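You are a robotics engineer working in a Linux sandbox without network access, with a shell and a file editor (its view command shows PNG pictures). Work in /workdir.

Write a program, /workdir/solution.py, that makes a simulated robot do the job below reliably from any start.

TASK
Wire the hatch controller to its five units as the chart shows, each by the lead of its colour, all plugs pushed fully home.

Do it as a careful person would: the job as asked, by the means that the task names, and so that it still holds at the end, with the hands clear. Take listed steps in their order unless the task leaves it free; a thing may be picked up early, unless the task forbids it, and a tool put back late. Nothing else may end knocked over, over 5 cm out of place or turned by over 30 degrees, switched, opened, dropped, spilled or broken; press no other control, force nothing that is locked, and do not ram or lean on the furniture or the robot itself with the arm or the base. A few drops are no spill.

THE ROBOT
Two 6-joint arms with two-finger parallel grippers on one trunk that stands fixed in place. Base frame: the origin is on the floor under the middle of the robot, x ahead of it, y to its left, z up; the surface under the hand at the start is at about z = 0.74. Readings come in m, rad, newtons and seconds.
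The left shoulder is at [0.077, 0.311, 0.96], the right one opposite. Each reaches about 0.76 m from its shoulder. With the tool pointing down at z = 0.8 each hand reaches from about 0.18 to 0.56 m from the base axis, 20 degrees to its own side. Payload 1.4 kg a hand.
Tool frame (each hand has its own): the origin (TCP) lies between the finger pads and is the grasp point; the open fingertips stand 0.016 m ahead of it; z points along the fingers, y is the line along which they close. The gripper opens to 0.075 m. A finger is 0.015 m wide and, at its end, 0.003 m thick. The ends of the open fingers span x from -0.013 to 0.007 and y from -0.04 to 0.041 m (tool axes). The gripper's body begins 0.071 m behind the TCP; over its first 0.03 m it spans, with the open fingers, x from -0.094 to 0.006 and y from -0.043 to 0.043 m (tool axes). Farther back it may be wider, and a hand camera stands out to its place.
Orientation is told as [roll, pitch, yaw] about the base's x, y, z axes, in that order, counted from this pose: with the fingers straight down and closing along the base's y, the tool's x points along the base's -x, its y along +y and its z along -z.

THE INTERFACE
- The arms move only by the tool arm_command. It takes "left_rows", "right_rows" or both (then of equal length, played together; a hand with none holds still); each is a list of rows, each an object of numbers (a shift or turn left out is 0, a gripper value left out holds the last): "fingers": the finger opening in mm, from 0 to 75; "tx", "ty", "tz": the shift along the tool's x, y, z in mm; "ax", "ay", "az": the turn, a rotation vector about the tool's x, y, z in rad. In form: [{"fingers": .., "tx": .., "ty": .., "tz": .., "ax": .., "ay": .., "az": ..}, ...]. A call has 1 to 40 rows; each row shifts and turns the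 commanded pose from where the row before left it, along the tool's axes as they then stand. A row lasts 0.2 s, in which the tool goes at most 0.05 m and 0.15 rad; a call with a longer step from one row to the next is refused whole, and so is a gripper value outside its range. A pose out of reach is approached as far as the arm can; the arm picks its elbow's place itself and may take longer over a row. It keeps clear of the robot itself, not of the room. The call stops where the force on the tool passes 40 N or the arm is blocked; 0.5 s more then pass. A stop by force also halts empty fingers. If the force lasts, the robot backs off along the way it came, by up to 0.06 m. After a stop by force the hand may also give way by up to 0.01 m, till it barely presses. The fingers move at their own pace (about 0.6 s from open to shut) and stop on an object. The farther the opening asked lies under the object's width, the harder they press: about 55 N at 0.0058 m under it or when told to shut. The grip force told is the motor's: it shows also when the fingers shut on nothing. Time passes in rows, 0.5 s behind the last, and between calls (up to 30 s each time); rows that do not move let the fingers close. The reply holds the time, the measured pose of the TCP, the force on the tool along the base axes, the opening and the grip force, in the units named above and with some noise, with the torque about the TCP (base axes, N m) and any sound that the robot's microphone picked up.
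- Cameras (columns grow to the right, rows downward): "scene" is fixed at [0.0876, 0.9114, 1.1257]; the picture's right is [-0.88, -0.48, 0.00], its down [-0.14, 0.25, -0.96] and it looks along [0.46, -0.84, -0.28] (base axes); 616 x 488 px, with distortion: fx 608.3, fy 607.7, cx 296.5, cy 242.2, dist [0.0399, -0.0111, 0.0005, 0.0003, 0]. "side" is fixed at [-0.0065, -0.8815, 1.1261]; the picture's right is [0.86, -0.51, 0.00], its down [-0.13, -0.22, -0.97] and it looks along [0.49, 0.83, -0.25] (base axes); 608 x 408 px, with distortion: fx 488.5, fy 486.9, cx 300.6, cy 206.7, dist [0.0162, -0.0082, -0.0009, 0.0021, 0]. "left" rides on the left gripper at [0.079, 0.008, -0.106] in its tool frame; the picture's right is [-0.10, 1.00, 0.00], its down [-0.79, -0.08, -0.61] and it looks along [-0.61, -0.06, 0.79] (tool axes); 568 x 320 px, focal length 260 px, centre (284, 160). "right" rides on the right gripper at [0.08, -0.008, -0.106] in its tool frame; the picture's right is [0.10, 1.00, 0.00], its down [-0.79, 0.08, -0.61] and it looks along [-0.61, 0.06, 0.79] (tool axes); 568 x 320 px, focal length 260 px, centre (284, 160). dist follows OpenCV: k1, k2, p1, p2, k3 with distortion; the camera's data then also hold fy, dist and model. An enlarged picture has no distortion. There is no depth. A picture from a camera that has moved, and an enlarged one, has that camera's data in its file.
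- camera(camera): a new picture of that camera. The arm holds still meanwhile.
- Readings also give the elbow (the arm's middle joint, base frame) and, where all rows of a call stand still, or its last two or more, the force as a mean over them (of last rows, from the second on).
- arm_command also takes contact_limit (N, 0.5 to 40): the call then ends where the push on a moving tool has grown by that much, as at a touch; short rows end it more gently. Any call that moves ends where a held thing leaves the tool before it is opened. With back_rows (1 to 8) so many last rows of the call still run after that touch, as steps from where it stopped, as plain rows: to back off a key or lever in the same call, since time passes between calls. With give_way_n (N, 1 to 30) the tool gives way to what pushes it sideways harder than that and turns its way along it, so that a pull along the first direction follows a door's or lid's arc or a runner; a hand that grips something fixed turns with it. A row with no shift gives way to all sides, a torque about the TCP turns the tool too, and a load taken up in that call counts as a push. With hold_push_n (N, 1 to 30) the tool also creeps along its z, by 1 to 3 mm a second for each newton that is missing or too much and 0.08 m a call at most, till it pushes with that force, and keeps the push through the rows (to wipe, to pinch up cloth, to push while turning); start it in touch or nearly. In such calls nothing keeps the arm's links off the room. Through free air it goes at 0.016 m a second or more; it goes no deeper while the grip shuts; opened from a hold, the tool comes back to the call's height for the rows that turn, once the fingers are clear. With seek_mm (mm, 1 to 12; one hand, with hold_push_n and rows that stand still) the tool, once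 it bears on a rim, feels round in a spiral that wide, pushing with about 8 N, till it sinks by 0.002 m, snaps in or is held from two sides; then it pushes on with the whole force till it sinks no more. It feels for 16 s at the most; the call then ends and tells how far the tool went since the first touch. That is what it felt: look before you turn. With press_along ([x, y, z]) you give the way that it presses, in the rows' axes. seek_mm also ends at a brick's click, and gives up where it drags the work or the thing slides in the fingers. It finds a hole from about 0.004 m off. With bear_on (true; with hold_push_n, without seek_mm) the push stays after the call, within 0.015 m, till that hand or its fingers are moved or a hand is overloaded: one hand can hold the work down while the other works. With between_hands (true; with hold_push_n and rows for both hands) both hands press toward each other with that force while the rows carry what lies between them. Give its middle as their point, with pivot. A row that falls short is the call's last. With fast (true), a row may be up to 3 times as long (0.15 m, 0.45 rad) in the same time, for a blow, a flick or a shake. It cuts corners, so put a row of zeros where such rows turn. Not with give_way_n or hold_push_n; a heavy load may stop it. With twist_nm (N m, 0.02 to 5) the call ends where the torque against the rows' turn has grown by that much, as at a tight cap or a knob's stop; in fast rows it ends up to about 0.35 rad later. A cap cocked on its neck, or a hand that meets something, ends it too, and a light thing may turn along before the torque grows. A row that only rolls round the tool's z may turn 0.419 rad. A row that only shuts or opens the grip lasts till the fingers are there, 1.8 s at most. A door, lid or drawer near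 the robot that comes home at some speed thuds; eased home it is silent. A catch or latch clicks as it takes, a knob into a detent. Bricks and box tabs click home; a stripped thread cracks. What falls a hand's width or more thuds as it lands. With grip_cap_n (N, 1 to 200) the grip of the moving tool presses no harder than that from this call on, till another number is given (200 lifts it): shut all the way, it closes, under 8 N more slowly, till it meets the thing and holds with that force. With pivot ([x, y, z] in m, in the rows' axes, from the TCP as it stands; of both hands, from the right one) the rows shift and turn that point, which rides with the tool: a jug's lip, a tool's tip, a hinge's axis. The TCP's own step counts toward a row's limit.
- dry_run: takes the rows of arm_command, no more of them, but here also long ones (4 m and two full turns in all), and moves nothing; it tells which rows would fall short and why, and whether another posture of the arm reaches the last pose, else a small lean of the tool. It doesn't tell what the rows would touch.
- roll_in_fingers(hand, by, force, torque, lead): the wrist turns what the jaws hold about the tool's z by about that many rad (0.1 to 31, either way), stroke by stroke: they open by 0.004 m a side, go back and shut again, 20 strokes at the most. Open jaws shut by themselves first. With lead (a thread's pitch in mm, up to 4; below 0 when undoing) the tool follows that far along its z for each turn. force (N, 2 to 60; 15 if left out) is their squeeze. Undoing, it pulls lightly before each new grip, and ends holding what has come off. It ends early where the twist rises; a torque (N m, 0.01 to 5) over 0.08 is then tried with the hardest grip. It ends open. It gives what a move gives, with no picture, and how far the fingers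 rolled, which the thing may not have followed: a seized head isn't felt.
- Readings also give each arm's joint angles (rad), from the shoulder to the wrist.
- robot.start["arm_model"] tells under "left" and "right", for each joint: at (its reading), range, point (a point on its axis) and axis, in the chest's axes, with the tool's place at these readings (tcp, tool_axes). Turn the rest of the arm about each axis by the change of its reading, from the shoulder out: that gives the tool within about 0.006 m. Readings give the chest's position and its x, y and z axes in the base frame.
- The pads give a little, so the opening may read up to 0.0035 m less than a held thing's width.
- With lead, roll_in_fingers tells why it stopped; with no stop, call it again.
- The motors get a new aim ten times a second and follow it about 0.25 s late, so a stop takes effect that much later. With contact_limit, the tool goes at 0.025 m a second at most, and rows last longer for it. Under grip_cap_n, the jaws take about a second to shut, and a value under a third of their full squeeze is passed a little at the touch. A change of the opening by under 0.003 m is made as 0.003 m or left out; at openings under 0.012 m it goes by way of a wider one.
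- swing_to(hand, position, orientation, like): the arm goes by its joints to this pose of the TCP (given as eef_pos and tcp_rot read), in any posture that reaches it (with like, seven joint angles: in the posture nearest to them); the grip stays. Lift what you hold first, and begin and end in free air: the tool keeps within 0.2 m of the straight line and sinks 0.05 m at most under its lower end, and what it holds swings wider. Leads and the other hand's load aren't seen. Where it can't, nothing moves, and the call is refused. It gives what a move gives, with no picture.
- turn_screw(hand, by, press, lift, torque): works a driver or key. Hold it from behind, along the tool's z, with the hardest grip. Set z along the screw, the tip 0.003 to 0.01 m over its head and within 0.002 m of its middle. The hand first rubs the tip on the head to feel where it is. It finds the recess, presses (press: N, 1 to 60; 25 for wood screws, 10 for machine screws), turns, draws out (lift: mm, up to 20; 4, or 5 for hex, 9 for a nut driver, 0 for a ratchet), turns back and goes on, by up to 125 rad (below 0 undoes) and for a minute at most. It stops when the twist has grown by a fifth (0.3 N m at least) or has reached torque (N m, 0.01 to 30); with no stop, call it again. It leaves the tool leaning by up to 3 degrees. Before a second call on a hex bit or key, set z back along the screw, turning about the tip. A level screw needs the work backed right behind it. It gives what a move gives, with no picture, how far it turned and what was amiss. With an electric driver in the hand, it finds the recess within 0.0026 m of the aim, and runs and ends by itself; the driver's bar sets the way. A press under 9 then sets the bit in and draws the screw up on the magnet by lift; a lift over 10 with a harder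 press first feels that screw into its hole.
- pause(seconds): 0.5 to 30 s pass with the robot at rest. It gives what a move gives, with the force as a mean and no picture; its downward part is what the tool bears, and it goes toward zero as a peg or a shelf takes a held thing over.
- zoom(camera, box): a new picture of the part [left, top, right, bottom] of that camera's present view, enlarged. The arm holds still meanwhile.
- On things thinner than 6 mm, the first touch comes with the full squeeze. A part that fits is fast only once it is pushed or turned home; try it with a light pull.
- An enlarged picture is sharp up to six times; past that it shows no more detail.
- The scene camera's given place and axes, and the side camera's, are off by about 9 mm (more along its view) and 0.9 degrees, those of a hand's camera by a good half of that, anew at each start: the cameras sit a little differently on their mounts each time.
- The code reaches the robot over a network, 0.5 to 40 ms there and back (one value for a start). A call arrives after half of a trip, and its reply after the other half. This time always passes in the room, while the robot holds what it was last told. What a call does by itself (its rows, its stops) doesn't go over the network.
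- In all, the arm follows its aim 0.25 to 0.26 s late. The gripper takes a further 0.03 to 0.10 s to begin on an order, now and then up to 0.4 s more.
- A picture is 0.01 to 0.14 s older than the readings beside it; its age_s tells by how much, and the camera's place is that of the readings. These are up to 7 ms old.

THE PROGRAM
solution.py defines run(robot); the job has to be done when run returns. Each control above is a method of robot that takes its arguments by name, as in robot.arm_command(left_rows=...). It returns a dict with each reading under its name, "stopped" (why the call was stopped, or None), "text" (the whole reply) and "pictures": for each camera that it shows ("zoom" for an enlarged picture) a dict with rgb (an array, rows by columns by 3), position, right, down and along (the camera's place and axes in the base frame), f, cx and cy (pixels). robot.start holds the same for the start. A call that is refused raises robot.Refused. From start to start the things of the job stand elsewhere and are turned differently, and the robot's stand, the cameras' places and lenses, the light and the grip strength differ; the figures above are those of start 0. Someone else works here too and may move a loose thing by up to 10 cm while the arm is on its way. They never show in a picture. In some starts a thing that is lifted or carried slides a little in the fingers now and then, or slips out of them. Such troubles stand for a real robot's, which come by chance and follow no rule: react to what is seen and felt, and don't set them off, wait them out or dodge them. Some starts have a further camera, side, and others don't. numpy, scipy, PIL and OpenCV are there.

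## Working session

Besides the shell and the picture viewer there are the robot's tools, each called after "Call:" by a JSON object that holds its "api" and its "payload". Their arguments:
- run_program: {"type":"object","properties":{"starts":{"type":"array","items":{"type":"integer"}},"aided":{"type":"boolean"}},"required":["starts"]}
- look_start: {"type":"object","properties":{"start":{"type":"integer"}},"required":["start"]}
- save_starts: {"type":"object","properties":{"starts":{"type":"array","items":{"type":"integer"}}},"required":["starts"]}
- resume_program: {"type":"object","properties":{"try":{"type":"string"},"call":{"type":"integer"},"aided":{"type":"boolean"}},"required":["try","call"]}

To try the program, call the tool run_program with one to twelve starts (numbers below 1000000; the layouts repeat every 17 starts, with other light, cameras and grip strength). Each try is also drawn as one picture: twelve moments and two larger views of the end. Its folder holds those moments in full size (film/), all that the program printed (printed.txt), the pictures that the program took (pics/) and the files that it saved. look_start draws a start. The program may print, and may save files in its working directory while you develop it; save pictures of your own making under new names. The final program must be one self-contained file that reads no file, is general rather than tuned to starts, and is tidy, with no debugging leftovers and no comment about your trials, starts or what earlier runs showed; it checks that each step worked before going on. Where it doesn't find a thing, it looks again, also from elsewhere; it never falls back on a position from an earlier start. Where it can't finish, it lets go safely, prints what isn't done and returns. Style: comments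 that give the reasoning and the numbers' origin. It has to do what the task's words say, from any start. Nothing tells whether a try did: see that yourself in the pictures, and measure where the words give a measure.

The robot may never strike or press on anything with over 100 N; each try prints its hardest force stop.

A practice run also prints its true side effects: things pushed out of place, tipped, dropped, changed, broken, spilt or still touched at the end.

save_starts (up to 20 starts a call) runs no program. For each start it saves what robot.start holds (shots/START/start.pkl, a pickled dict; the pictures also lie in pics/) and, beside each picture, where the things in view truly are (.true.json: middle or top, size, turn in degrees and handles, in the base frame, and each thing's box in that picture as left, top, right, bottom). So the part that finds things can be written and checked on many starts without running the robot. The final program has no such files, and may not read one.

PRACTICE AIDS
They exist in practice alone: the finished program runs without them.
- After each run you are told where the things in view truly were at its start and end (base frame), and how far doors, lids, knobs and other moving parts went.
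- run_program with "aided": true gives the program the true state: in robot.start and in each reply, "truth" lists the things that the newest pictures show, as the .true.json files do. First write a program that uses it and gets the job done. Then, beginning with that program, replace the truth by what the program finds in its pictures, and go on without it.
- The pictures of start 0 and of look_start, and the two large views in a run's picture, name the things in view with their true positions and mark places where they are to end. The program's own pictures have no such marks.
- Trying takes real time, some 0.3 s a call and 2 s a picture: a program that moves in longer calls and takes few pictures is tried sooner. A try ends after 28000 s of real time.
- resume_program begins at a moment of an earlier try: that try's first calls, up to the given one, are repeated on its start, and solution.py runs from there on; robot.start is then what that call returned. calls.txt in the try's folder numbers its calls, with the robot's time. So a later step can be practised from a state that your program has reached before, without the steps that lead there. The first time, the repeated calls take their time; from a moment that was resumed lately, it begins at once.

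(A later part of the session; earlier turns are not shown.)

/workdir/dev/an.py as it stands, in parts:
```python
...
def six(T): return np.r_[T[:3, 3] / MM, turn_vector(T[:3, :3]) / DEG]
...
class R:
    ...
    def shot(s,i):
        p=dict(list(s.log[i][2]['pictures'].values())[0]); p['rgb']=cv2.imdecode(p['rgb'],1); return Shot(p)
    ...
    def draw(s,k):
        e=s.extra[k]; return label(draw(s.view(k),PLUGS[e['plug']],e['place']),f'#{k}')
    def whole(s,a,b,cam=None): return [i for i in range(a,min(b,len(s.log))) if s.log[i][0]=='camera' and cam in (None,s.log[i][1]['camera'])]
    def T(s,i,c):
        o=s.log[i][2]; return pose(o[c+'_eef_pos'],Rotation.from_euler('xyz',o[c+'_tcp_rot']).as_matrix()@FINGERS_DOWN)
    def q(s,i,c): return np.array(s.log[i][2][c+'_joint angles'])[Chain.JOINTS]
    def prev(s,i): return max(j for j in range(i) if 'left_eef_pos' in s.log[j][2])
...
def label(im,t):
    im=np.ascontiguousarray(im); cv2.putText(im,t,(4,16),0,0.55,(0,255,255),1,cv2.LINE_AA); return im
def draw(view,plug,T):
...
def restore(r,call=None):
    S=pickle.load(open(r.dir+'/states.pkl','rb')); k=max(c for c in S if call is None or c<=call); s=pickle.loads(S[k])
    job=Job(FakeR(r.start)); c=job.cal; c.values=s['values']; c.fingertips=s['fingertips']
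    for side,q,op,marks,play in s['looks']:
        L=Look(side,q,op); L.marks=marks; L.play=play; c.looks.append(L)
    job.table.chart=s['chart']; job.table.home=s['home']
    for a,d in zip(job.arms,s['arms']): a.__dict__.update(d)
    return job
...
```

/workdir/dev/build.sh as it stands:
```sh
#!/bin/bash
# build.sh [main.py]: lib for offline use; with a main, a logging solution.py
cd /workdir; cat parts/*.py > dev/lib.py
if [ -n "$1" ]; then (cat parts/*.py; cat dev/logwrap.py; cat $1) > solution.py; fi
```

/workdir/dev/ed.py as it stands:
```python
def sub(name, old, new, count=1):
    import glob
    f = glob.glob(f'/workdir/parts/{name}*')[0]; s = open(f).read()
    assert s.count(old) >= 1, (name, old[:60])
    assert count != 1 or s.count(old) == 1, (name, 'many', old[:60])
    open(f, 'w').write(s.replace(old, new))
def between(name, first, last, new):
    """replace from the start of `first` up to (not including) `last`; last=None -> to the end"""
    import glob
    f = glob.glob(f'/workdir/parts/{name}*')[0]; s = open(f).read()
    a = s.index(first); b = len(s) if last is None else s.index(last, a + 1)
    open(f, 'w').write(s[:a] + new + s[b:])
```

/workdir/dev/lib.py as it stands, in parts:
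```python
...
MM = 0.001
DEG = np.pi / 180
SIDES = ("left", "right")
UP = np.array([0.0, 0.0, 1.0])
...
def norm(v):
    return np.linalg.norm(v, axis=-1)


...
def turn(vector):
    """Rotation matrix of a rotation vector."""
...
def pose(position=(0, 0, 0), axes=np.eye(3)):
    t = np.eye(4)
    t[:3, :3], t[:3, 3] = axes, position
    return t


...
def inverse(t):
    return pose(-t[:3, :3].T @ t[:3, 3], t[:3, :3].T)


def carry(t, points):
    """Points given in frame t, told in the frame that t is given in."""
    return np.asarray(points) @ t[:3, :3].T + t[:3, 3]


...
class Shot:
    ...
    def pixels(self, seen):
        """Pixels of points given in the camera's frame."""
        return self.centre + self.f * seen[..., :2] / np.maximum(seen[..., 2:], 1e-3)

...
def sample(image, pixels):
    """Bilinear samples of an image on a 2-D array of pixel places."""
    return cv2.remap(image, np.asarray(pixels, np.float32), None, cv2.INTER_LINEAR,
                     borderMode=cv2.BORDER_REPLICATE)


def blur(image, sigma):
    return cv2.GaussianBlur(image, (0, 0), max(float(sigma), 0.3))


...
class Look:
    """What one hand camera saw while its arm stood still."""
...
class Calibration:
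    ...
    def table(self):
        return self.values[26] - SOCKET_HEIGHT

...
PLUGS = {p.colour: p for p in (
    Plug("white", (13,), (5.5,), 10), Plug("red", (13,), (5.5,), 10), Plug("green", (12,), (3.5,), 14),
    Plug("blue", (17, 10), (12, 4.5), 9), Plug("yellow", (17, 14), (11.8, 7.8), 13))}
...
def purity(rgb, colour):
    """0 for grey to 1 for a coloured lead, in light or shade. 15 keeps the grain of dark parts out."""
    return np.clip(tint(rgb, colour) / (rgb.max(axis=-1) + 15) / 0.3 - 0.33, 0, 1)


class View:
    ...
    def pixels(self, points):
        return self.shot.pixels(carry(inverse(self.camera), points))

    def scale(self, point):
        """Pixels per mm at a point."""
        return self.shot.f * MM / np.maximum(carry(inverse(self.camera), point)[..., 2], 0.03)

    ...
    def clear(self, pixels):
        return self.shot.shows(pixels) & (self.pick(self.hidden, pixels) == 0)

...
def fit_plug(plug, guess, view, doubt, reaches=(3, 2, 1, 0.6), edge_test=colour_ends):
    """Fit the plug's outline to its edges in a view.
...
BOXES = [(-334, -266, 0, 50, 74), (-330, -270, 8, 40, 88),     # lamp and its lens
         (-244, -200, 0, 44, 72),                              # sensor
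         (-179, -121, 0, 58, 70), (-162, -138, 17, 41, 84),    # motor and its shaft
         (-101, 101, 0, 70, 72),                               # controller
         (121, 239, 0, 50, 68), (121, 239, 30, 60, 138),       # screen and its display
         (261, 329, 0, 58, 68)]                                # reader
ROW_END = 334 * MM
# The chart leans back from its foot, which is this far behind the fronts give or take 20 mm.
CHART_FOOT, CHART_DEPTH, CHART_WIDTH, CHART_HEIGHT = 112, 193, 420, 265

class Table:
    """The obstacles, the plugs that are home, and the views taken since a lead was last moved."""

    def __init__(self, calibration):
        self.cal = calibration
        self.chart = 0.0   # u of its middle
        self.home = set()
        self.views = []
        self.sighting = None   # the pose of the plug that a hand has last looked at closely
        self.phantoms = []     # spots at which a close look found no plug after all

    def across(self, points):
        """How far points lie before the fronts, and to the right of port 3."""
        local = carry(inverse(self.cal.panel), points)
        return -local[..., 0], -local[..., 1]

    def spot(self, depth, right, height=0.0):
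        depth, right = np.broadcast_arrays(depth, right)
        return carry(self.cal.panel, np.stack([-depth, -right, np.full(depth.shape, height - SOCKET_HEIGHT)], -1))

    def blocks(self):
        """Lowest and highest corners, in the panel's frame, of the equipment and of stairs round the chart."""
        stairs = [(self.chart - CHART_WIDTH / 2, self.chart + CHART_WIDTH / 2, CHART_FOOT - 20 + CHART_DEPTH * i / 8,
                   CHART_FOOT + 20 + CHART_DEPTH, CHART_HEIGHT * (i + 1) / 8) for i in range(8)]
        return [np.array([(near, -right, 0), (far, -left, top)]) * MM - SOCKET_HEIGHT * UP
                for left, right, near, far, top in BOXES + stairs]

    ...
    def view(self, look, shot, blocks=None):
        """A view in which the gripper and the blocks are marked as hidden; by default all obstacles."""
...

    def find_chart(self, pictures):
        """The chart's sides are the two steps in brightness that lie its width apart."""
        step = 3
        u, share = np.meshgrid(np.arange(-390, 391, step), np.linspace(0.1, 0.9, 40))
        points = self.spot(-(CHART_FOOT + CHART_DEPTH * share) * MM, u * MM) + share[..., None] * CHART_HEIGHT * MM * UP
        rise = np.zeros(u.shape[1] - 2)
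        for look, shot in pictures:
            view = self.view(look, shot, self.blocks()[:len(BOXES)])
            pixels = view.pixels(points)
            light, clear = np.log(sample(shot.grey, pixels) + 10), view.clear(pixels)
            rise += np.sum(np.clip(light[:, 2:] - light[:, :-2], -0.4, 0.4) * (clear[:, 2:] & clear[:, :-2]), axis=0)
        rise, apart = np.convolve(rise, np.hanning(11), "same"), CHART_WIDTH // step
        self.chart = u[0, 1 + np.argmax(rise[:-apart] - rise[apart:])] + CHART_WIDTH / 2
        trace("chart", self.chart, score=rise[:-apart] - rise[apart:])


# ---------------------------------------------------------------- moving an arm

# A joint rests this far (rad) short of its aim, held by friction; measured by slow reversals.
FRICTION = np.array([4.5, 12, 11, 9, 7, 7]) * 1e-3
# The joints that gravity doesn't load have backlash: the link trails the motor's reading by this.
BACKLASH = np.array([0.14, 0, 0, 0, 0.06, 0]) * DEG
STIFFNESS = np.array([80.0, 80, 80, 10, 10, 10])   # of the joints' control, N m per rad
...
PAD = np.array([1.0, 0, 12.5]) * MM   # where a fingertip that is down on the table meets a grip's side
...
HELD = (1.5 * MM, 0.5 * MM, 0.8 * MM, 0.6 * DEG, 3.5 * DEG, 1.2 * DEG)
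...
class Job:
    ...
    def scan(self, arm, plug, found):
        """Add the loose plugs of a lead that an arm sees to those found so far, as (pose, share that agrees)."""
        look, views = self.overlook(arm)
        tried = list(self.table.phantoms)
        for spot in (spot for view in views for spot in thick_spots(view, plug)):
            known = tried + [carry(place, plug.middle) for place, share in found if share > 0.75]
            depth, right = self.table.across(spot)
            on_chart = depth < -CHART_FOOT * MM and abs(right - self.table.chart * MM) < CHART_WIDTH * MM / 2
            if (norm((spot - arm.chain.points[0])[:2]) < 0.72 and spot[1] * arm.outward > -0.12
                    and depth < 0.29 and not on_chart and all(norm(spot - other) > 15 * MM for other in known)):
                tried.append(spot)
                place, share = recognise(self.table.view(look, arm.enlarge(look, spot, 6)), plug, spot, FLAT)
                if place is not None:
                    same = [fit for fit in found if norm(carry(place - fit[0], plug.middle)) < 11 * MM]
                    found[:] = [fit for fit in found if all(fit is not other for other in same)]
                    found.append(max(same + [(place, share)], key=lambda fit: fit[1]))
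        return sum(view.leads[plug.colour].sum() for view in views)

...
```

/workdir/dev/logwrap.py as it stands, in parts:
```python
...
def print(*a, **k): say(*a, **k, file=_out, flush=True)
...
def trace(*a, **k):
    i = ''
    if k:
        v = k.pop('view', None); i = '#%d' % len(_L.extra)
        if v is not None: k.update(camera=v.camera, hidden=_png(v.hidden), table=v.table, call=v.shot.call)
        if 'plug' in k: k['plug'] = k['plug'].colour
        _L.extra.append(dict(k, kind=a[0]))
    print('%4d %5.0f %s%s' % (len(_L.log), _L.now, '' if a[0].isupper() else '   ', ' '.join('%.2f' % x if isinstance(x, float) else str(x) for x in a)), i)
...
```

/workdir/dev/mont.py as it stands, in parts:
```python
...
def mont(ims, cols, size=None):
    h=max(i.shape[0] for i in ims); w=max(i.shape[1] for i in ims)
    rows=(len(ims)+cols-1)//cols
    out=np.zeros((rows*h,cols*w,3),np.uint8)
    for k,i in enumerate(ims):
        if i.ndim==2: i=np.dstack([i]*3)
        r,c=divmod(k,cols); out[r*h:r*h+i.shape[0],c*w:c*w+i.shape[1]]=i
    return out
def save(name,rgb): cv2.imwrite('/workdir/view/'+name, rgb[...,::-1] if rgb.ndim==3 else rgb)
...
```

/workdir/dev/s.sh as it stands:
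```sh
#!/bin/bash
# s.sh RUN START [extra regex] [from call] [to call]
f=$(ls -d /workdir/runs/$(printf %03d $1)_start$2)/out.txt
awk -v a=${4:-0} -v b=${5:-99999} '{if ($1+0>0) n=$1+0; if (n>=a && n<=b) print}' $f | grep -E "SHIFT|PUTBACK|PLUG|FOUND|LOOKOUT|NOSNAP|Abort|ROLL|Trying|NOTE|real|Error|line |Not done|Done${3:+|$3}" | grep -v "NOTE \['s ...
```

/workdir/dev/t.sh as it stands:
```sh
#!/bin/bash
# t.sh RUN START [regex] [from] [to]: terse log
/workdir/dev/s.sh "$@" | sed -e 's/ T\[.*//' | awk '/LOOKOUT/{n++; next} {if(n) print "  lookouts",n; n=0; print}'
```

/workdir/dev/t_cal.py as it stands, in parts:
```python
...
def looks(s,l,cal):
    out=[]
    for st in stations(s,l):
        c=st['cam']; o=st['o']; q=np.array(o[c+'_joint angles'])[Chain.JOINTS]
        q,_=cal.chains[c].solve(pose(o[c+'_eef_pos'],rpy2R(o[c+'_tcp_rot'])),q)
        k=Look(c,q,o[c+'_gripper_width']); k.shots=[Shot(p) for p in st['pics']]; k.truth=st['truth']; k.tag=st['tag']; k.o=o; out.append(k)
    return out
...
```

View /workdir/view/a.png

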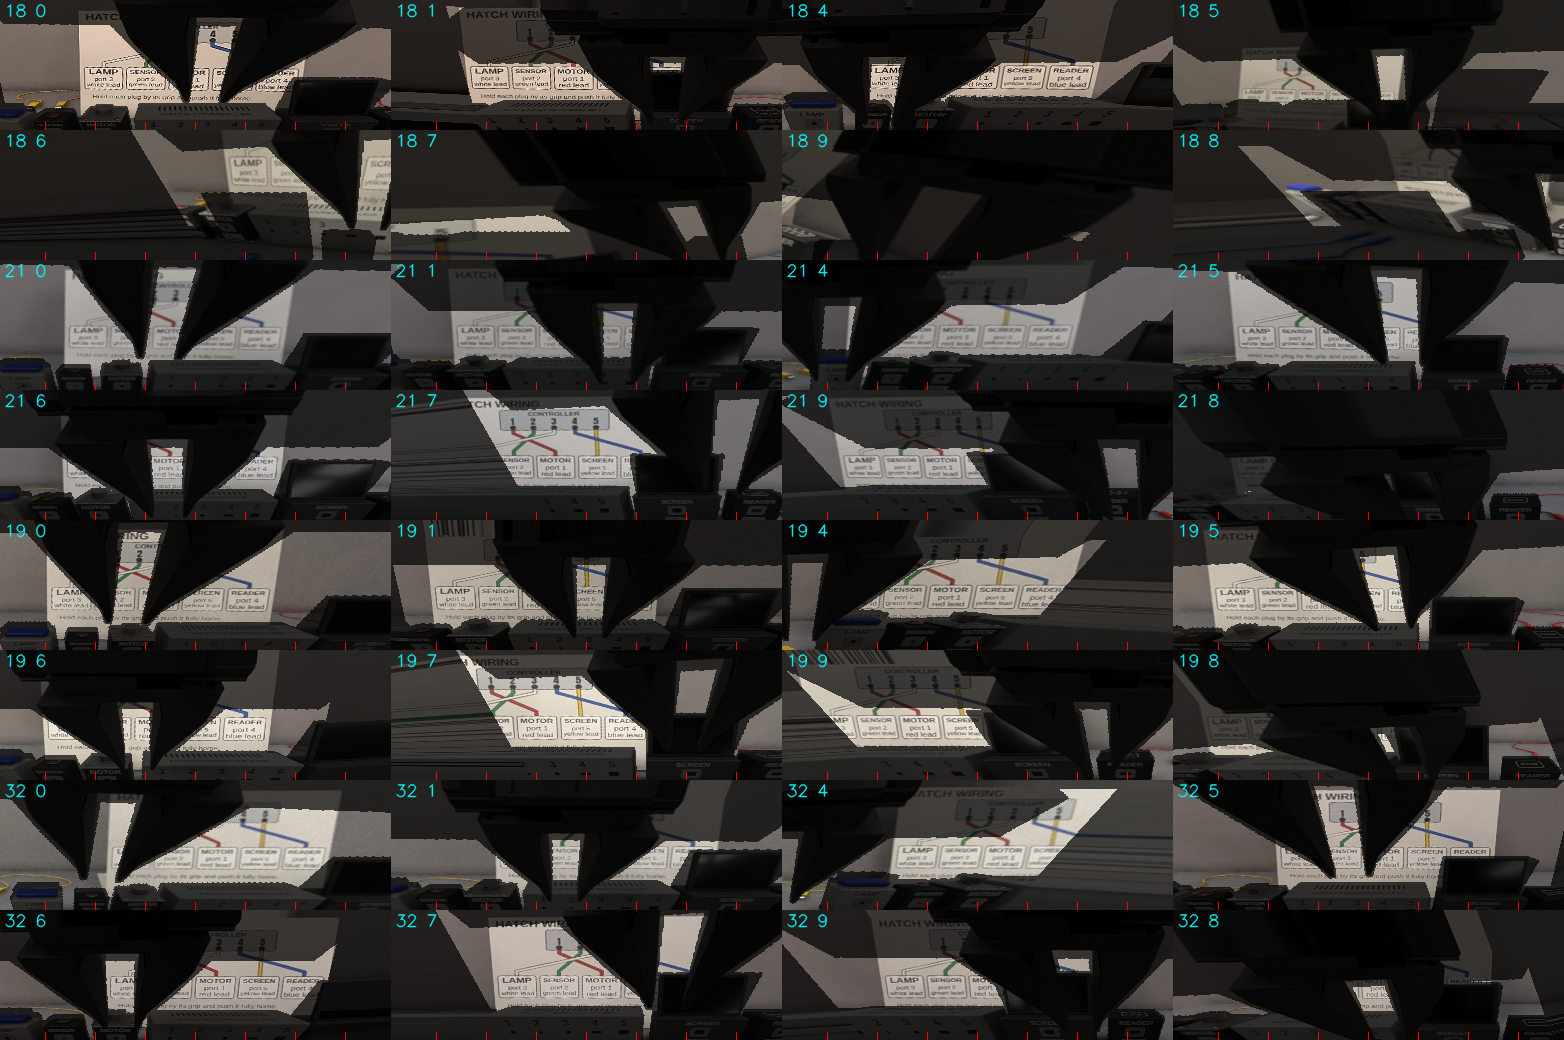

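```bash
cd /workdir; dev/py <<'EOF'
for n,st in ((14,21),(14,28),(14,32),(15,19),(15,31),(15,45)):
    r=R(n,st); job=restore(r,90); T=job.table
    W=r.whole(0,100)[:10]; L=job.cal.looks[:10]
    V=[T.view(l,r.shot(i),T.blocks()[:9]) for l,i in zip(L,W)]
    res=[]
    for foot,run_ in product(range(70,161,10),range(40,200,15)):
        u, share = np.meshgrid(np.arange(-390, 391, 3.), np.linspace(0.1, 0.9, 40))
        points = T.spot(-(foot + run_ * share) * MM, u * MM) + share[..., None] * CHART_HEIGHT * MM * UP
        rise=0
        for v in V:
            px=v.pixels(points); light, clear = np.log(sample(v.shot.grey, px) + 10), v.clear(px)
            rise=rise+np.sum(np.clip(light[:, 2:] - light[:, :-2], -0.4, 0.4) * (clear[:, 2:] & clear[:, :-2]), axis=0)
        rise=np.convolve(rise,np.hanning(7),'same'); s=rise[:-140]-rise[140:]
        res.append((round(s.max()),foot,run_,u[0,1+s.argmax()]+210))
    print(st,sorted(res)[::-1][:4])
r=R(15,45); save('a.png',mont([cv2.resize(r.im(627),None,fx=2,fy=2)],1))
EOF
```

```text
21 [(151, 110, 175, np.float64(-51.0)), (147, 100, 160, np.float64(-45.0)), (143, 110, 145, np.float64(-45.0)), (141, 120, 160, np.float64(-54.0))]
28 [(159, 110, 175, np.float64(93.0)), (153, 100, 190, np.float64(93.0)), (152, 120, 145, np.float64(93.0)), (150, 110, 160, np.float64(93.0))]
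32 [(130, 110, 160, np.float64(33.0)), (128, 120, 130, np.float64(33.0)), (127, 130, 115, np.float64(30.0)), (126, 120, 145, np.float64(33.0))]
19 [(123, 100, 145, np.float64(-78.0)), (121, 90, 160, np.float64(-78.0)), (101, 90, 175, np.float64(-81.0)), (96, 80, 190, np.float64(-81.0))]
31 [(170, 110, 160, np.float64(-24.0)), (153, 120, 145, np.float64(-24.0)), (151, 100, 175, np.float64(-24.0)), (138, 110, 175, np.float64(-27.0))]
45 [(154, 110, 175, np.float64(93.0)), (144, 100, 190, np.float64(93.0)), (137, 110, 160, np.float64(93.0)), (134, 120, 145, np.float64(93.0))]
```

View /workdir/view/a.png

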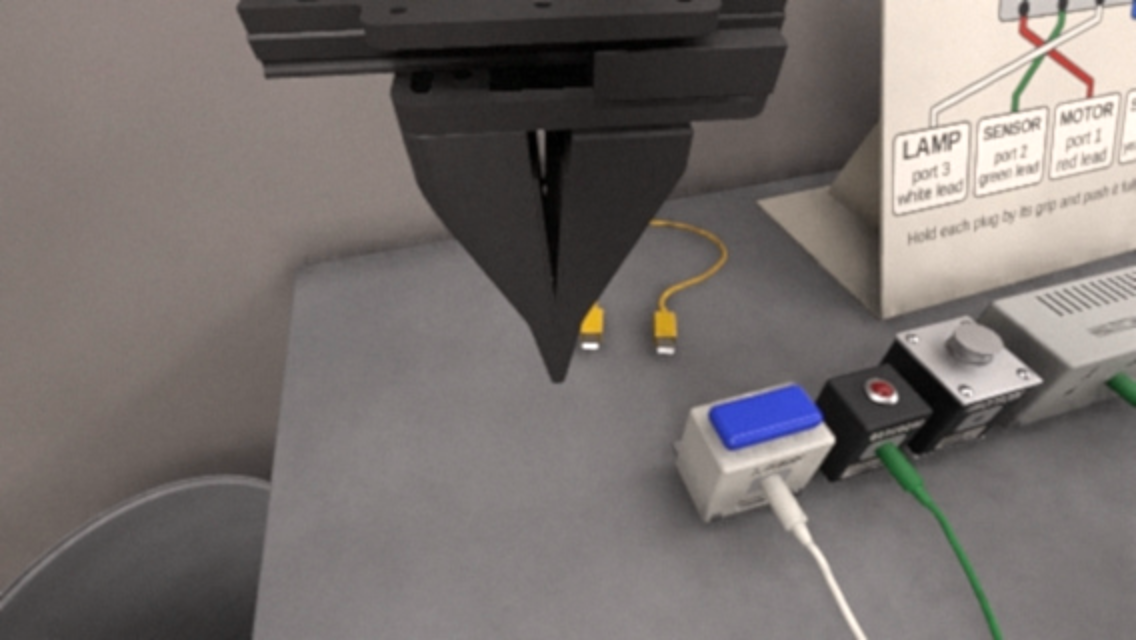

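```bash
cd /workdir; dev/py <<'EOF'
from ed import *
between('45','    def find_chart',None,'''    def find_chart(self, pictures):
        """The chart's sides are two steps in brightness its width apart, on which views from all sides agree."""
        views = [self.view(look, shot, self.blocks()[:len(BOXES)]) for look, shot in pictures]
        step, scores = 3, []
        u, share = np.meshgrid(np.arange(-390, 391, step), np.linspace(0.1, 0.9, 40))
        for foot in range(80, 151, 10):
            points = self.spot(-(foot + CHART_LEAN * share) * MM, u * MM) + share[..., None] * CHART_HEIGHT * MM * UP
            rise = np.zeros(u.shape[1] - 2)
            for view in views:
                pixels = view.pixels(points)
                light, clear = np.log(sample(view.shot.grey, pixels) + 10), view.clear(pixels)
                rise += np.sum(np.clip(light[:, 2:] - light[:, :-2], -0.4, 0.4) * (clear[:, 2:] & clear[:, :-2]), axis=0)
            rise, apart = np.convolve(rise, np.hanning(9), "same"), CHART_WIDTH // step
            both = rise[:-apart] - rise[apart:]
            scores.append((both.max(), u[0, 1 + both.argmax()] + CHART_WIDTH / 2, foot))
        self.chart = max(scores)[1:]
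        trace("chart", self.chart, max(scores)[0])

    def under_chart(self, point):
        depth, right = np.array(self.across(point)) / MM
        return abs(right - self.chart[0]) < CHART_WIDTH / 2 and -depth > self.chart[1]
''')
between('45','# The chart leans back','\n\nclass Table','''# The chart (mm): a board that leans back by 30 degrees, on a base that is somewhat deeper.
CHART_WIDTH, CHART_HEIGHT, CHART_LEAN, CHART_BASE = 420, 265, 153, 193
''')
sub('45','self.chart = 0.0   # u of its middle','self.chart = 0, 100   # u of its middle, and how far its foot is behind the fronts (mm)')
between('45','        stairs = [','        return [np.array([(near','''        middle, foot = self.chart   # it may be turned a little, which moves its corners by up to 20 mm
        stairs = [(middle - CHART_WIDTH / 2, middle + CHART_WIDTH / 2, foot - 20 + CHART_LEAN * i / 8,
                   foot + 20 + CHART_BASE, CHART_HEIGHT * (i + 1) / 8) for i in range(8)]
''')
between('80','            depth, right = self.table.across(spot)\n','                tried.append(spot)','''            in_reach = norm((spot - arm.chain.points[0])[:2]) < 0.72 and spot[1] * arm.outward > -0.12
            on_table = self.table.across(spot)[0] < 0.29 and not self.table.under_chart(spot)
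            if in_reach and on_table and all(norm(spot - other) > 15 * MM for other in known):
''')
EOF
sed -i "s/job.table.chart=s\['chart'\];/job.table.chart=s['chart'] if isinstance(s['chart'],tuple) else (s['chart'],110);/" dev/an.py
dev/build.sh; dev/py <<'EOF'
lib.trace=print
for n,st in ((14,21),(14,28),(14,32),(15,19),(15,31),(15,45)):
    r=R(n,st); job=restore(r,90)
    W=r.whole(0,100)[:10]; L=job.cal.looks[:10]
    job.table.find_chart([(l,r.shot(i)) for l,i in zip(L,W)])
EOF
grep ' survey ' runs/015_*/out.txt | awk '{printf "%s%s ", substr($5,1,1), $6; if (NR%10==0) print ""}'; grep -c ' survey ' runs/015_*/out.txt; grep -n 'camera' runs/015_start35/calls.txt | head -12
```

```text
chart (np.float64(-45.0), 100) 172.84813205788032
chart (np.float64(90.0), 120) 179.0981483111729
chart (np.float64(33.0), 110) 147.24391192733515
chart (np.float64(-78.0), 90) 118.2127655916018
chart (np.float64(-24.0), 110) 175.7078428312463
chart (np.float64(90.0), 120) 156.39585139272685
l26 l24 l11 l16 l11 r30 r21 r16 r18 r16 
l31 l25 l17 l19 l19 r31 r24 r18 r22 r17 
l28 l20 l21 l22 l20 r22 r10 r14 r10 l28 
l27 l17 l16 l16 r29 r24 r16 r20 r13 runs/015_start19/out.txt:10
runs/015_start31/out.txt:10
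runs/015_start35/out.txt:9
runs/015_start45/out.txt:10
14:14 14.4 s camera
18:18 18.5 s camera
22:22 21.1 s camera
26:26 23.8 s camera
30:30 25.7 s camera
45:45 37.4 s camera
49:49 41.1 s camera
53:53 45.5 s camera
57:57 48.2 s camera
61:61 50.1 s camera
65:65 52.8 s camera
70:70 53.0 s camera
```

```bash
cd /workdir; dev/py <<'EOF'
ims=[]
for st,ks in ((45,(17,34,56)),(19,(17,)),(31,(92,)),(35,(87,))):
    r=R(15,st)
    for k in ks: ims.append(label(r.draw(k),f'      {st}'))
save('a.png',mont(ims,3))
EOF
```

```text
(no output)
```

View /workdir/view/a.png

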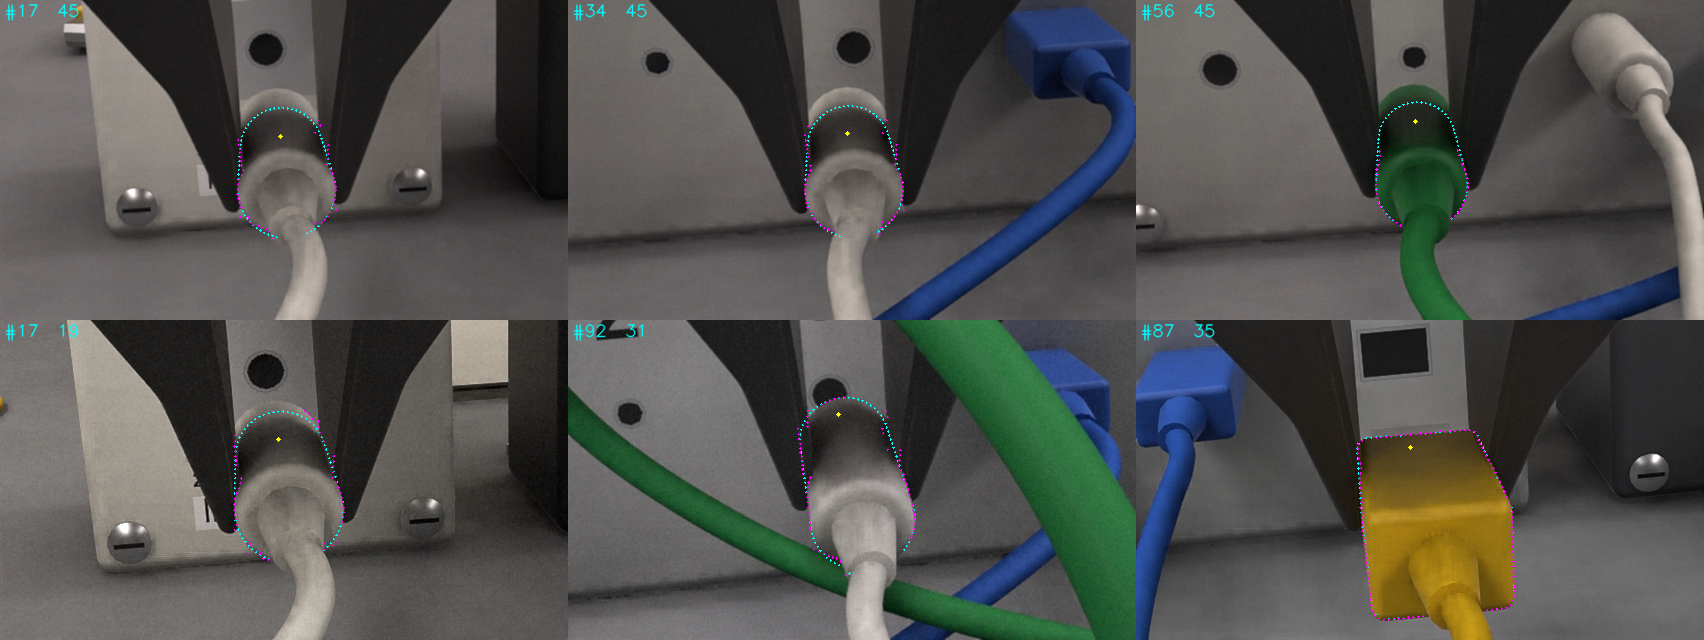

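```bash
cd /workdir; dev/t.sh 15 35 'hold|down|width|close' 728 746; cat > dev/t_slip.py <<'EOF'
from an import *
REAL={(35,87),(31,92)}
def cases(runs=((14,18),(14,21),(14,32),(14,28),(15,45),(15,19),(15,31),(15,35))):
    for n,st in runs:
        r=R(n,st)
        for k,e in enumerate(r.extra):
            if e['kind']=='held' and r.extra[k-1]['kind']!='held':
                plug,view=PLUGS[e['plug']],r.view(k); place=e['place']
                if n==15 and (st,k) not in REAL: place=fit_plug(plug,e['tool']@e['held'],view,HELD)[0]
                yield (st,k),plug,view,e['tool'],e['held'],place
def slid(held,pitch,dx,dz):
    pad=carry(inverse(held),PAD)
    return held@pose(pad+(dx,0,dz),turn((0,pitch,0)))@pose(-pad)
EOF
dev/py <<'EOF'
from t_slip import *
C=list(cases())
def sharp(profiles, colour):
    slope = np.gradient(np.log(profiles + 15), axis=1)
    change = 50 * norm(slope - cv2.blur(slope.astype(np.float32), (9, 1)))
    border = np.zeros(change.shape, bool)
    border[:, 3:-3] = (colour == "white") | (purity(profiles[:, 6:], colour) < 0.5)
    return G*change, border
def single(plug,tool,held,view): return fit_plug(plug,tool@held,view,HELD)
def multi(plug,tool,held,view,test,margin=1.1,m2=1.0):
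    plain=single(plug,tool,held,view)
    fits=[fit_plug(plug,tool@slid(held,p*DEG,x*MM,z*MM),view,HELD,edge_test=test) for p,x,z in product((0,-16,16),(0,-6,6),(0,-3))]
    best=max(fits,key=lambda f:f[1])
    other=fit_plug(plug,best[0],view,HELD,(1,0.6))
    return other if best[1]>margin*fits[0][1] and other[1]>m2*plain[1] else plain
for amp in (0,0.5,1):
    E={}; rng=np.random.default_rng(0)
    for key,plug,view,tool,held,place in C:
        g=slid(held,*(rng.uniform(-1,1,3)*amp*np.array([22*DEG,8*MM,1.5*MM])+(0,0,amp*1.5*MM))) if key not in REAL else held
        for nm,G,f in (('single',1,single),('any+col',1,lambda *a:multi(*a,test=any_contrast,m2=1.1)),('sharp2',2,lambda *a:multi(*a,test=sharp,m2=0)),('sharp3',3,lambda *a:multi(*a,test=sharp,m2=0)),('sharp3+col',3,lambda *a:multi(*a,test=sharp,m2=1.05))):
            P,sh,c=f(plug,tool,g,view)
            e=(carry(inverse(place)@P,(plug.nose,0,0))-(plug.nose,0,0))/MM
            E.setdefault(nm,[]).append((*e,six(inverse(place)@P)[4],plug.colour=='white'))
    for nm,e in E.items():
        e=np.array(e); bad=(np.abs(e[:,2])>1.2)|(np.abs(e[:,0])>2.5)
        print(amp,nm,'rms',np.sqrt((e[:,:4]**2).mean(0)),'bad',bad.sum(),'white',int(e[bad,4].sum()),'of',len(e),[C[i][0] for i in np.flatnonzero(bad)] if amp==0 else '')
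EOF
```

```text
 728 520 FOUND yellow (d151 u-257 78°)0.99
 728 520 PLUG port 5 yellow left (d151 u-257 78°) 
 732 526 close yellow 0.90 118 [ 2.86 0.04 0.26 -10. -0.55 -0.21] #85
 732 526 hold F35 b16 {14: 0.21, 16: 0.2, 19: 0.16, 22: 0.16} 
 736 527 close yellow 1.00 120 [ 0.12 0.07 0.16 -10.38 0.27 -0.03] #86
 737 530 down [-0.06 0.47 -0.02] 
 739 531 width -1.00 
 ! the yellow plug has slid too far in the fingers.
 745 538 PUTBACK (d59 u74 -1°) -> (d75 u80 0°) 0.00 
0 single rms [1.97 0.09 0.46 0.69] bad 2 white 1 of 65 [(31, 92), (35, 87)]
0 any+col rms [0.7  0.03 0.45 0.68] bad 1 white 1 of 65 [(31, 92)]
0 sharp2 rms [0.55 0.05 0.59 1.04] bad 4 white 4 of 65 [(32, 11), (28, 26), (19, 17), (31, 92)]
0 sharp3 rms [0.55 0.06 0.59 1.04] bad 4 white 4 of 65 [(32, 11), (28, 26), (19, 17), (31, 92)]
0 sharp3+col rms [0.55 0.04 0.55 0.98] bad 3 white 3 of 65 [(32, 11), (28, 26), (31, 92)]
0.5 single rms [2.14 0.23 1.95 3.73] bad 12 white 10 of 65 
0.5 any+col rms [1.   0.19 1.43 2.68] bad 7 white 6 of 65 
0.5 sharp2 rms [0.79 0.33 1.92 3.21] bad 11 white 7 of 65 
0.5 sharp3 rms [1.54 0.33 1.87 3.03] bad 11 white 7 of 65 
0.5 sharp3+col rms [0.77 0.2  1.51 2.96] bad 7 white 6 of 65 
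1 single rms [ 3.54  0.45  5.4  11.25] bad 39 white 17 of 65 
1 any+col rms [1.55 0.17 2.27 4.28] bad 13 white 9 of 65 
1 sharp2 rms [2.23 0.26 1.96 3.52] bad 14 white 9 of 65 
1 sharp3 rms [1.01 0.22 2.66 5.19] bad 15 white 10 of 65 
1 sharp3+col rms [1.4  0.15 2.18 4.18] bad 12 white 9 of 65 
```

```bash
cd /workdir; dev/py <<'EOF'
r=R(15,35)
ims=[]
for a,b in ((410,428),(440,460),(495,510),(548,564),(580,595),(630,646)):
    i=r.whole(a,b,'right')[-1]; ims.append(label(cv2.resize(r.im(i)[0:260,0:400],None,fx=1.42,fy=1.42),str(i)))
save('a.png',mont(ims,3))
EOF
```

```text
(no output)
```

View /workdir/view/a.png

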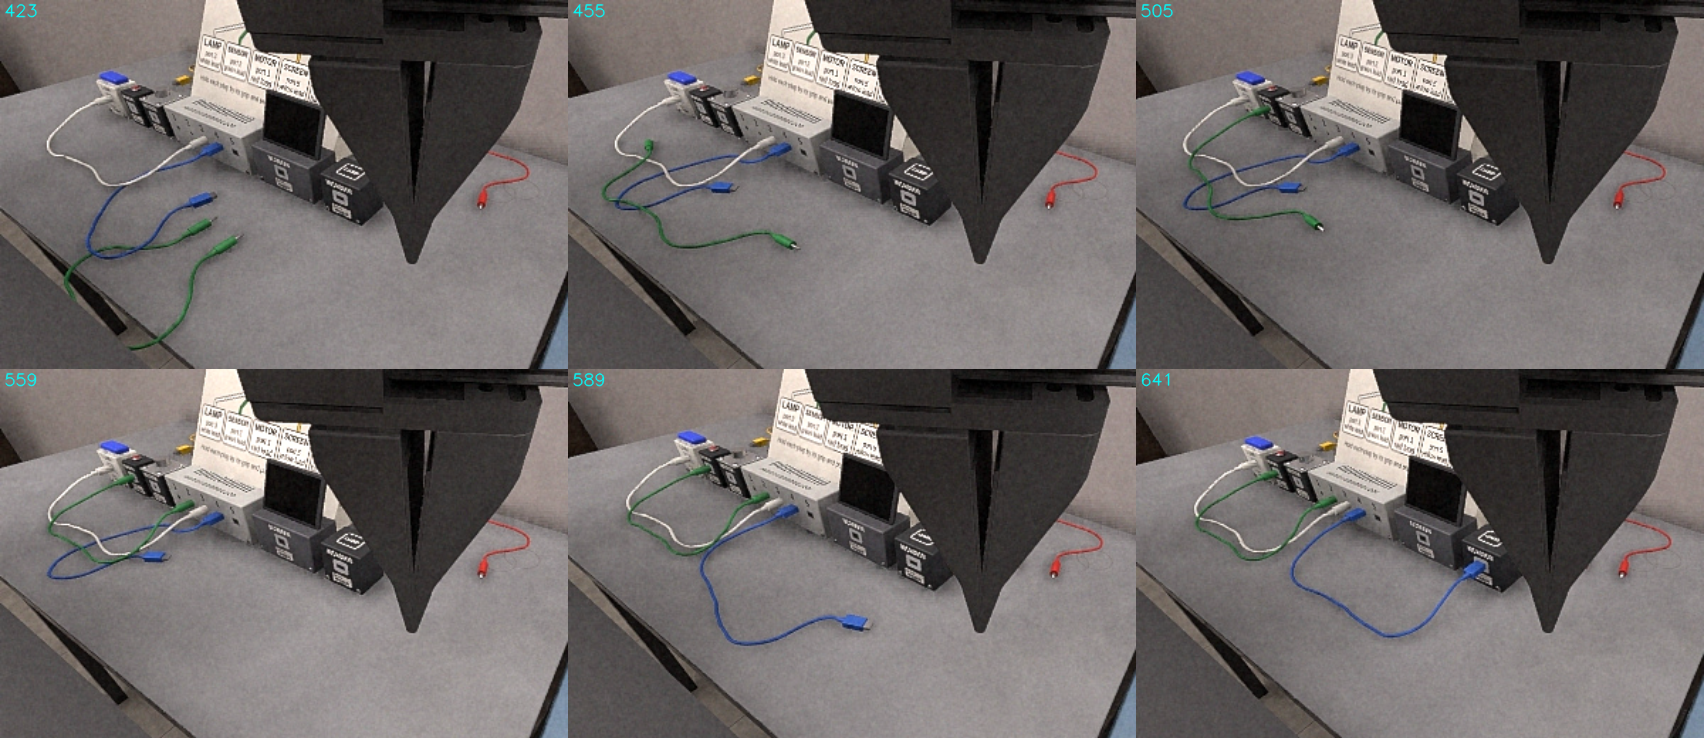

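```bash
cd /workdir; cat >> dev/an.py <<'EOF'
def ortho(r,call,job=None,u0=-420,u1=420,d0=-10,d1=300,s=1.5):
    """top view from the last two overlooks before call"""
    job=job or restore(r,call); T=job.table
    u,d=np.meshgrid(np.arange(u0,u1,s),np.arange(d0,d1,s)); P=T.spot(d*MM,u*MM,3*MM); out=np.zeros(u.shape+(3,)); best=np.zeros(u.shape)
    for c in SIDES:
        i=[i for i in r.whole(0,call,c) if all(r.log[i+j][0]=='zoom' for j in range(1,5)) and abs(np.diff(r.log[i+1][1]['box'][::2])-568/1.8)<2][-1]
        L=Look(c,r.q(r.prev(i),c),0)
        for j in range(1,5):
            v=T.view(L,r.shot(i+j),[]); px=v.pixels(P); w=v.clear(px)*v.scale(P); m=w>best
            out[m]=sample(v.shot.rgb,px)[m]; best[m]=w[m]
    im=(out*1.3).clip(0,255).astype(np.uint8)
    for x in range(-400,401,100):
        if u0<x<u1: im[::6,int((x-u0)/s)]=(255,255,255) if x==0 else (0,0,0)
    for y in (0,100,200): im[int((y-d0)/s),::6]=0
    return label(im,str(call))
EOF
dev/py <<'EOF'
import re
ims=[]
for n,st in ((15,35),(14,18),(15,19),(14,21),(14,32),(15,45)):
    r=R(n,st); C=[int(l.split()[0]) for l in open(r.dir+'/out.txt') if ' FOUND green' in l]; B=[int(l.split()[0]) for l in open(r.dir+'/out.txt') if ' FOUND blue' in l]
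    for c in (B[0],C[0],min(b for b in B if b>C[0])): ims.append(label(ortho(r,c),f'      st{st}'))
save('a.png',mont(ims,3))
EOF
```

```text
(no output)
```

View /workdir/view/a.png

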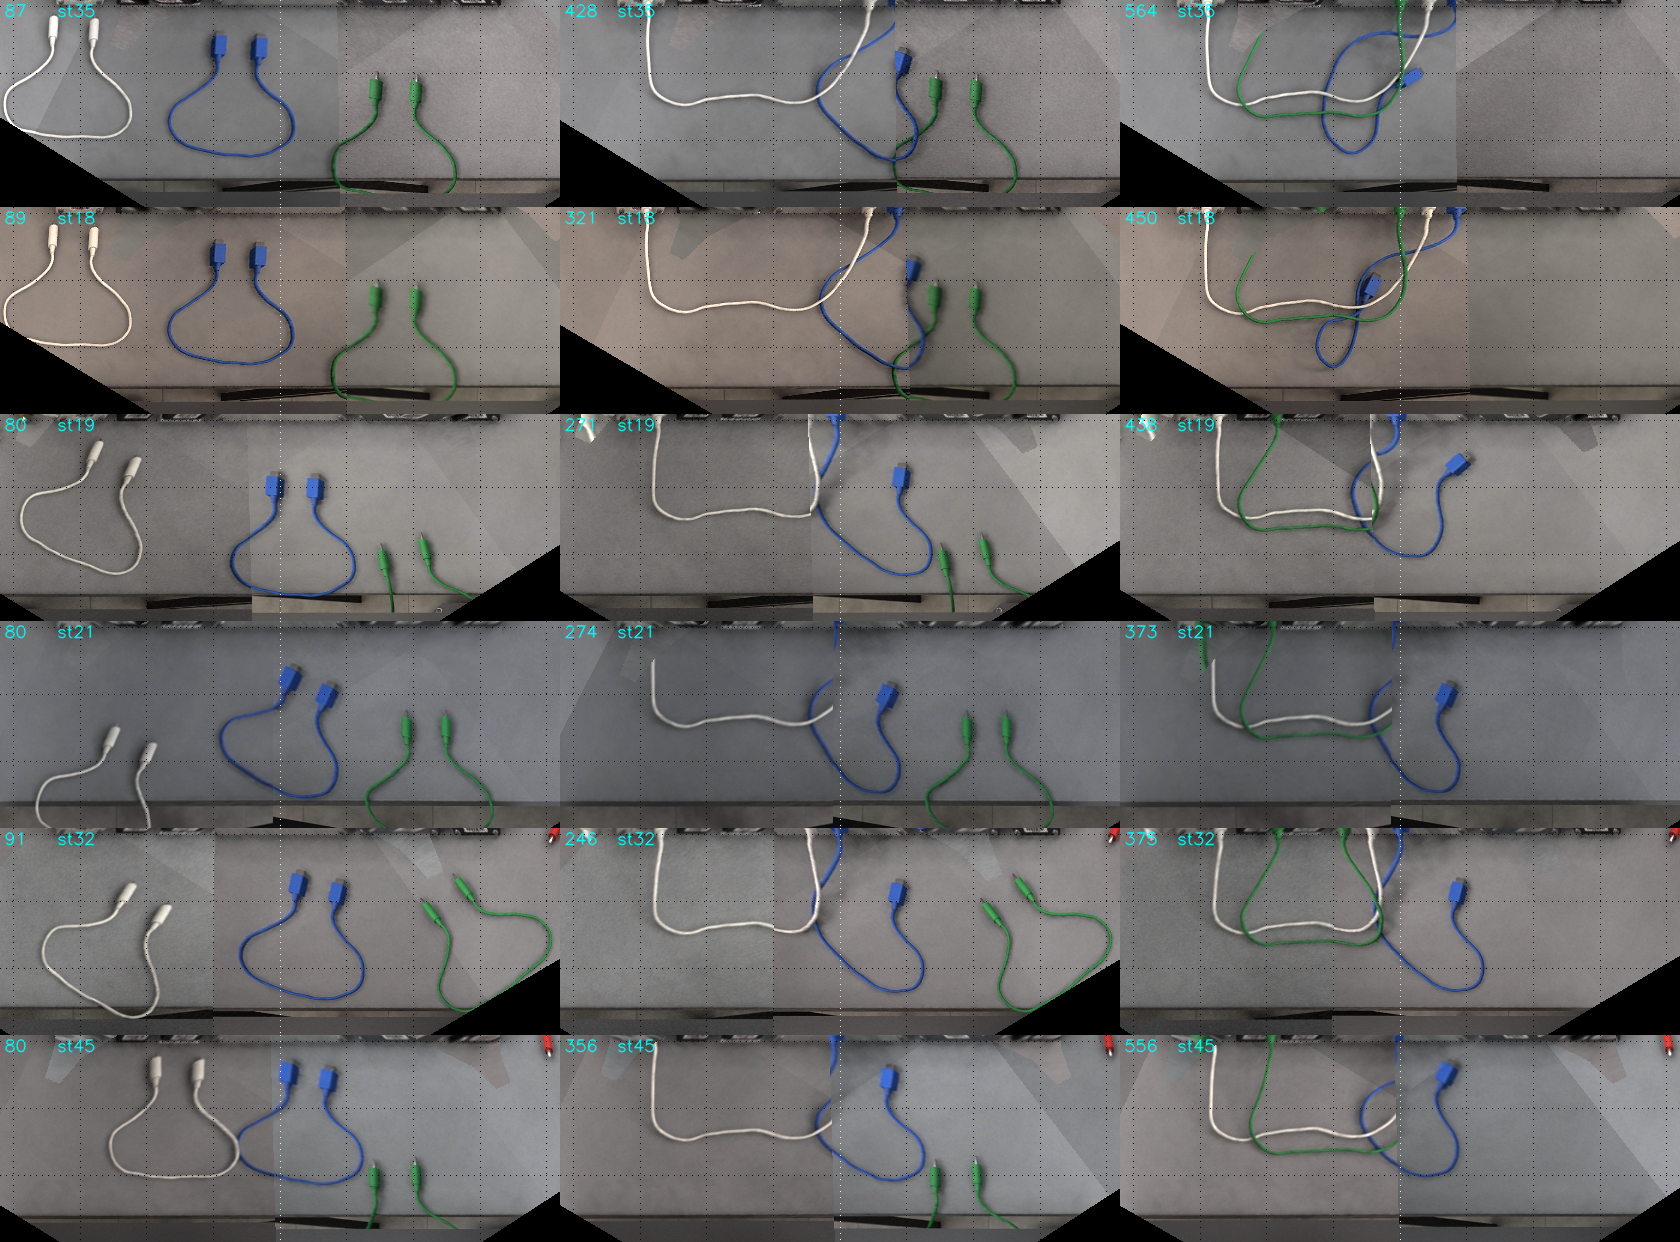

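```bash
cd /workdir; dev/t.sh 15 31 'hold|down|width|close' 224 240; for s in 19 35 45 31; do grep -hE ' (down|width) ' runs/015_start$s/out.txt | awk '{ $1=$2=""; if ($3=="down") {n++; s=s $0} else { if (n>1) print s; n=0; s=""} }' | sed -e 's/  */ /g' -e 's/down //g'; done; dev/py <<'EOF'
r=R(15,31)
save('a.png',mont([r.draw(k) for k,e in enumerate(r.extra) if e['kind']=='close' and 224<e['call']<245]+[r.im(i) for i in r.whole(224,236)],3))
EOF
```

```text
 224 137 FOUND green (d28 u97 34°)0.91 (d57 u304 -19°)0.99 
 224 137 SHIFT green right (d28 u97 34°) -> (d60 u215 0°) 0.07 F20 b14 
 228 141 close green 0.99 114 [ 1.18 -0.23 -1.22 -0.09 -1.31 2.89] #30
 228 141 hold F20 b23 {5: 0.0, 9: 0.0, 14: 0.0, 19: 0.0, 23: 0.0} 
 232 142 close green 1.00 97 [-0.05 -0.08 0.18 -0.08 0.32 -0.02] #31
 233 145 down [-3.5 0.85 11.4 ] 
 237 146 close green 1.00 108 [ 0.49 0.06 -0.45 -0.03 -0.76 -0.08] #32
 ! the fingers get no clean hold of the green plug.
 [ 0.6 -2.7 3.75] [-0.25 1.31 3.54] [-1.46 0.49 3.12]
 [-1.6 -3.18 0.26] [0.29 1.51 0.11]
 [ 0.91 -1.91 2.71] [-0.8 2.43 0.05]
 [-0.44 3.27 -0.09] [ 0.46 -3.25 1.91] [-0.49 0.61 0.32]
 [-4.19 -1.62 -0.98] [-0.17 0.97 -0.14]
 [-2.97 -4.13 0.78] [1.82 3.1 0.87] [-0.85 -2.14 0.77]
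 [1.38 2.76 0.74] [-0.23 1.11 0.54]
 [-1.78 -1.06 3.38] [3.92 1.74 3. ] [-0.55 -0.43 2.81]
 [ 3.76 -2.59 3.98] [-1.29 -3.2 1.39] [ 2.08 -2.6 3.09]
 [ 0.67 -2.15 2.24] [ 1.04 -2.4 0.27]
 [ 3.47 -2.36 3. ] [-1.3 0.91 -2.24] [-1.87 -0.8 1.14]
 [-3.5 0.85 11.4 ] [-1.97 0.4 0.72]
```

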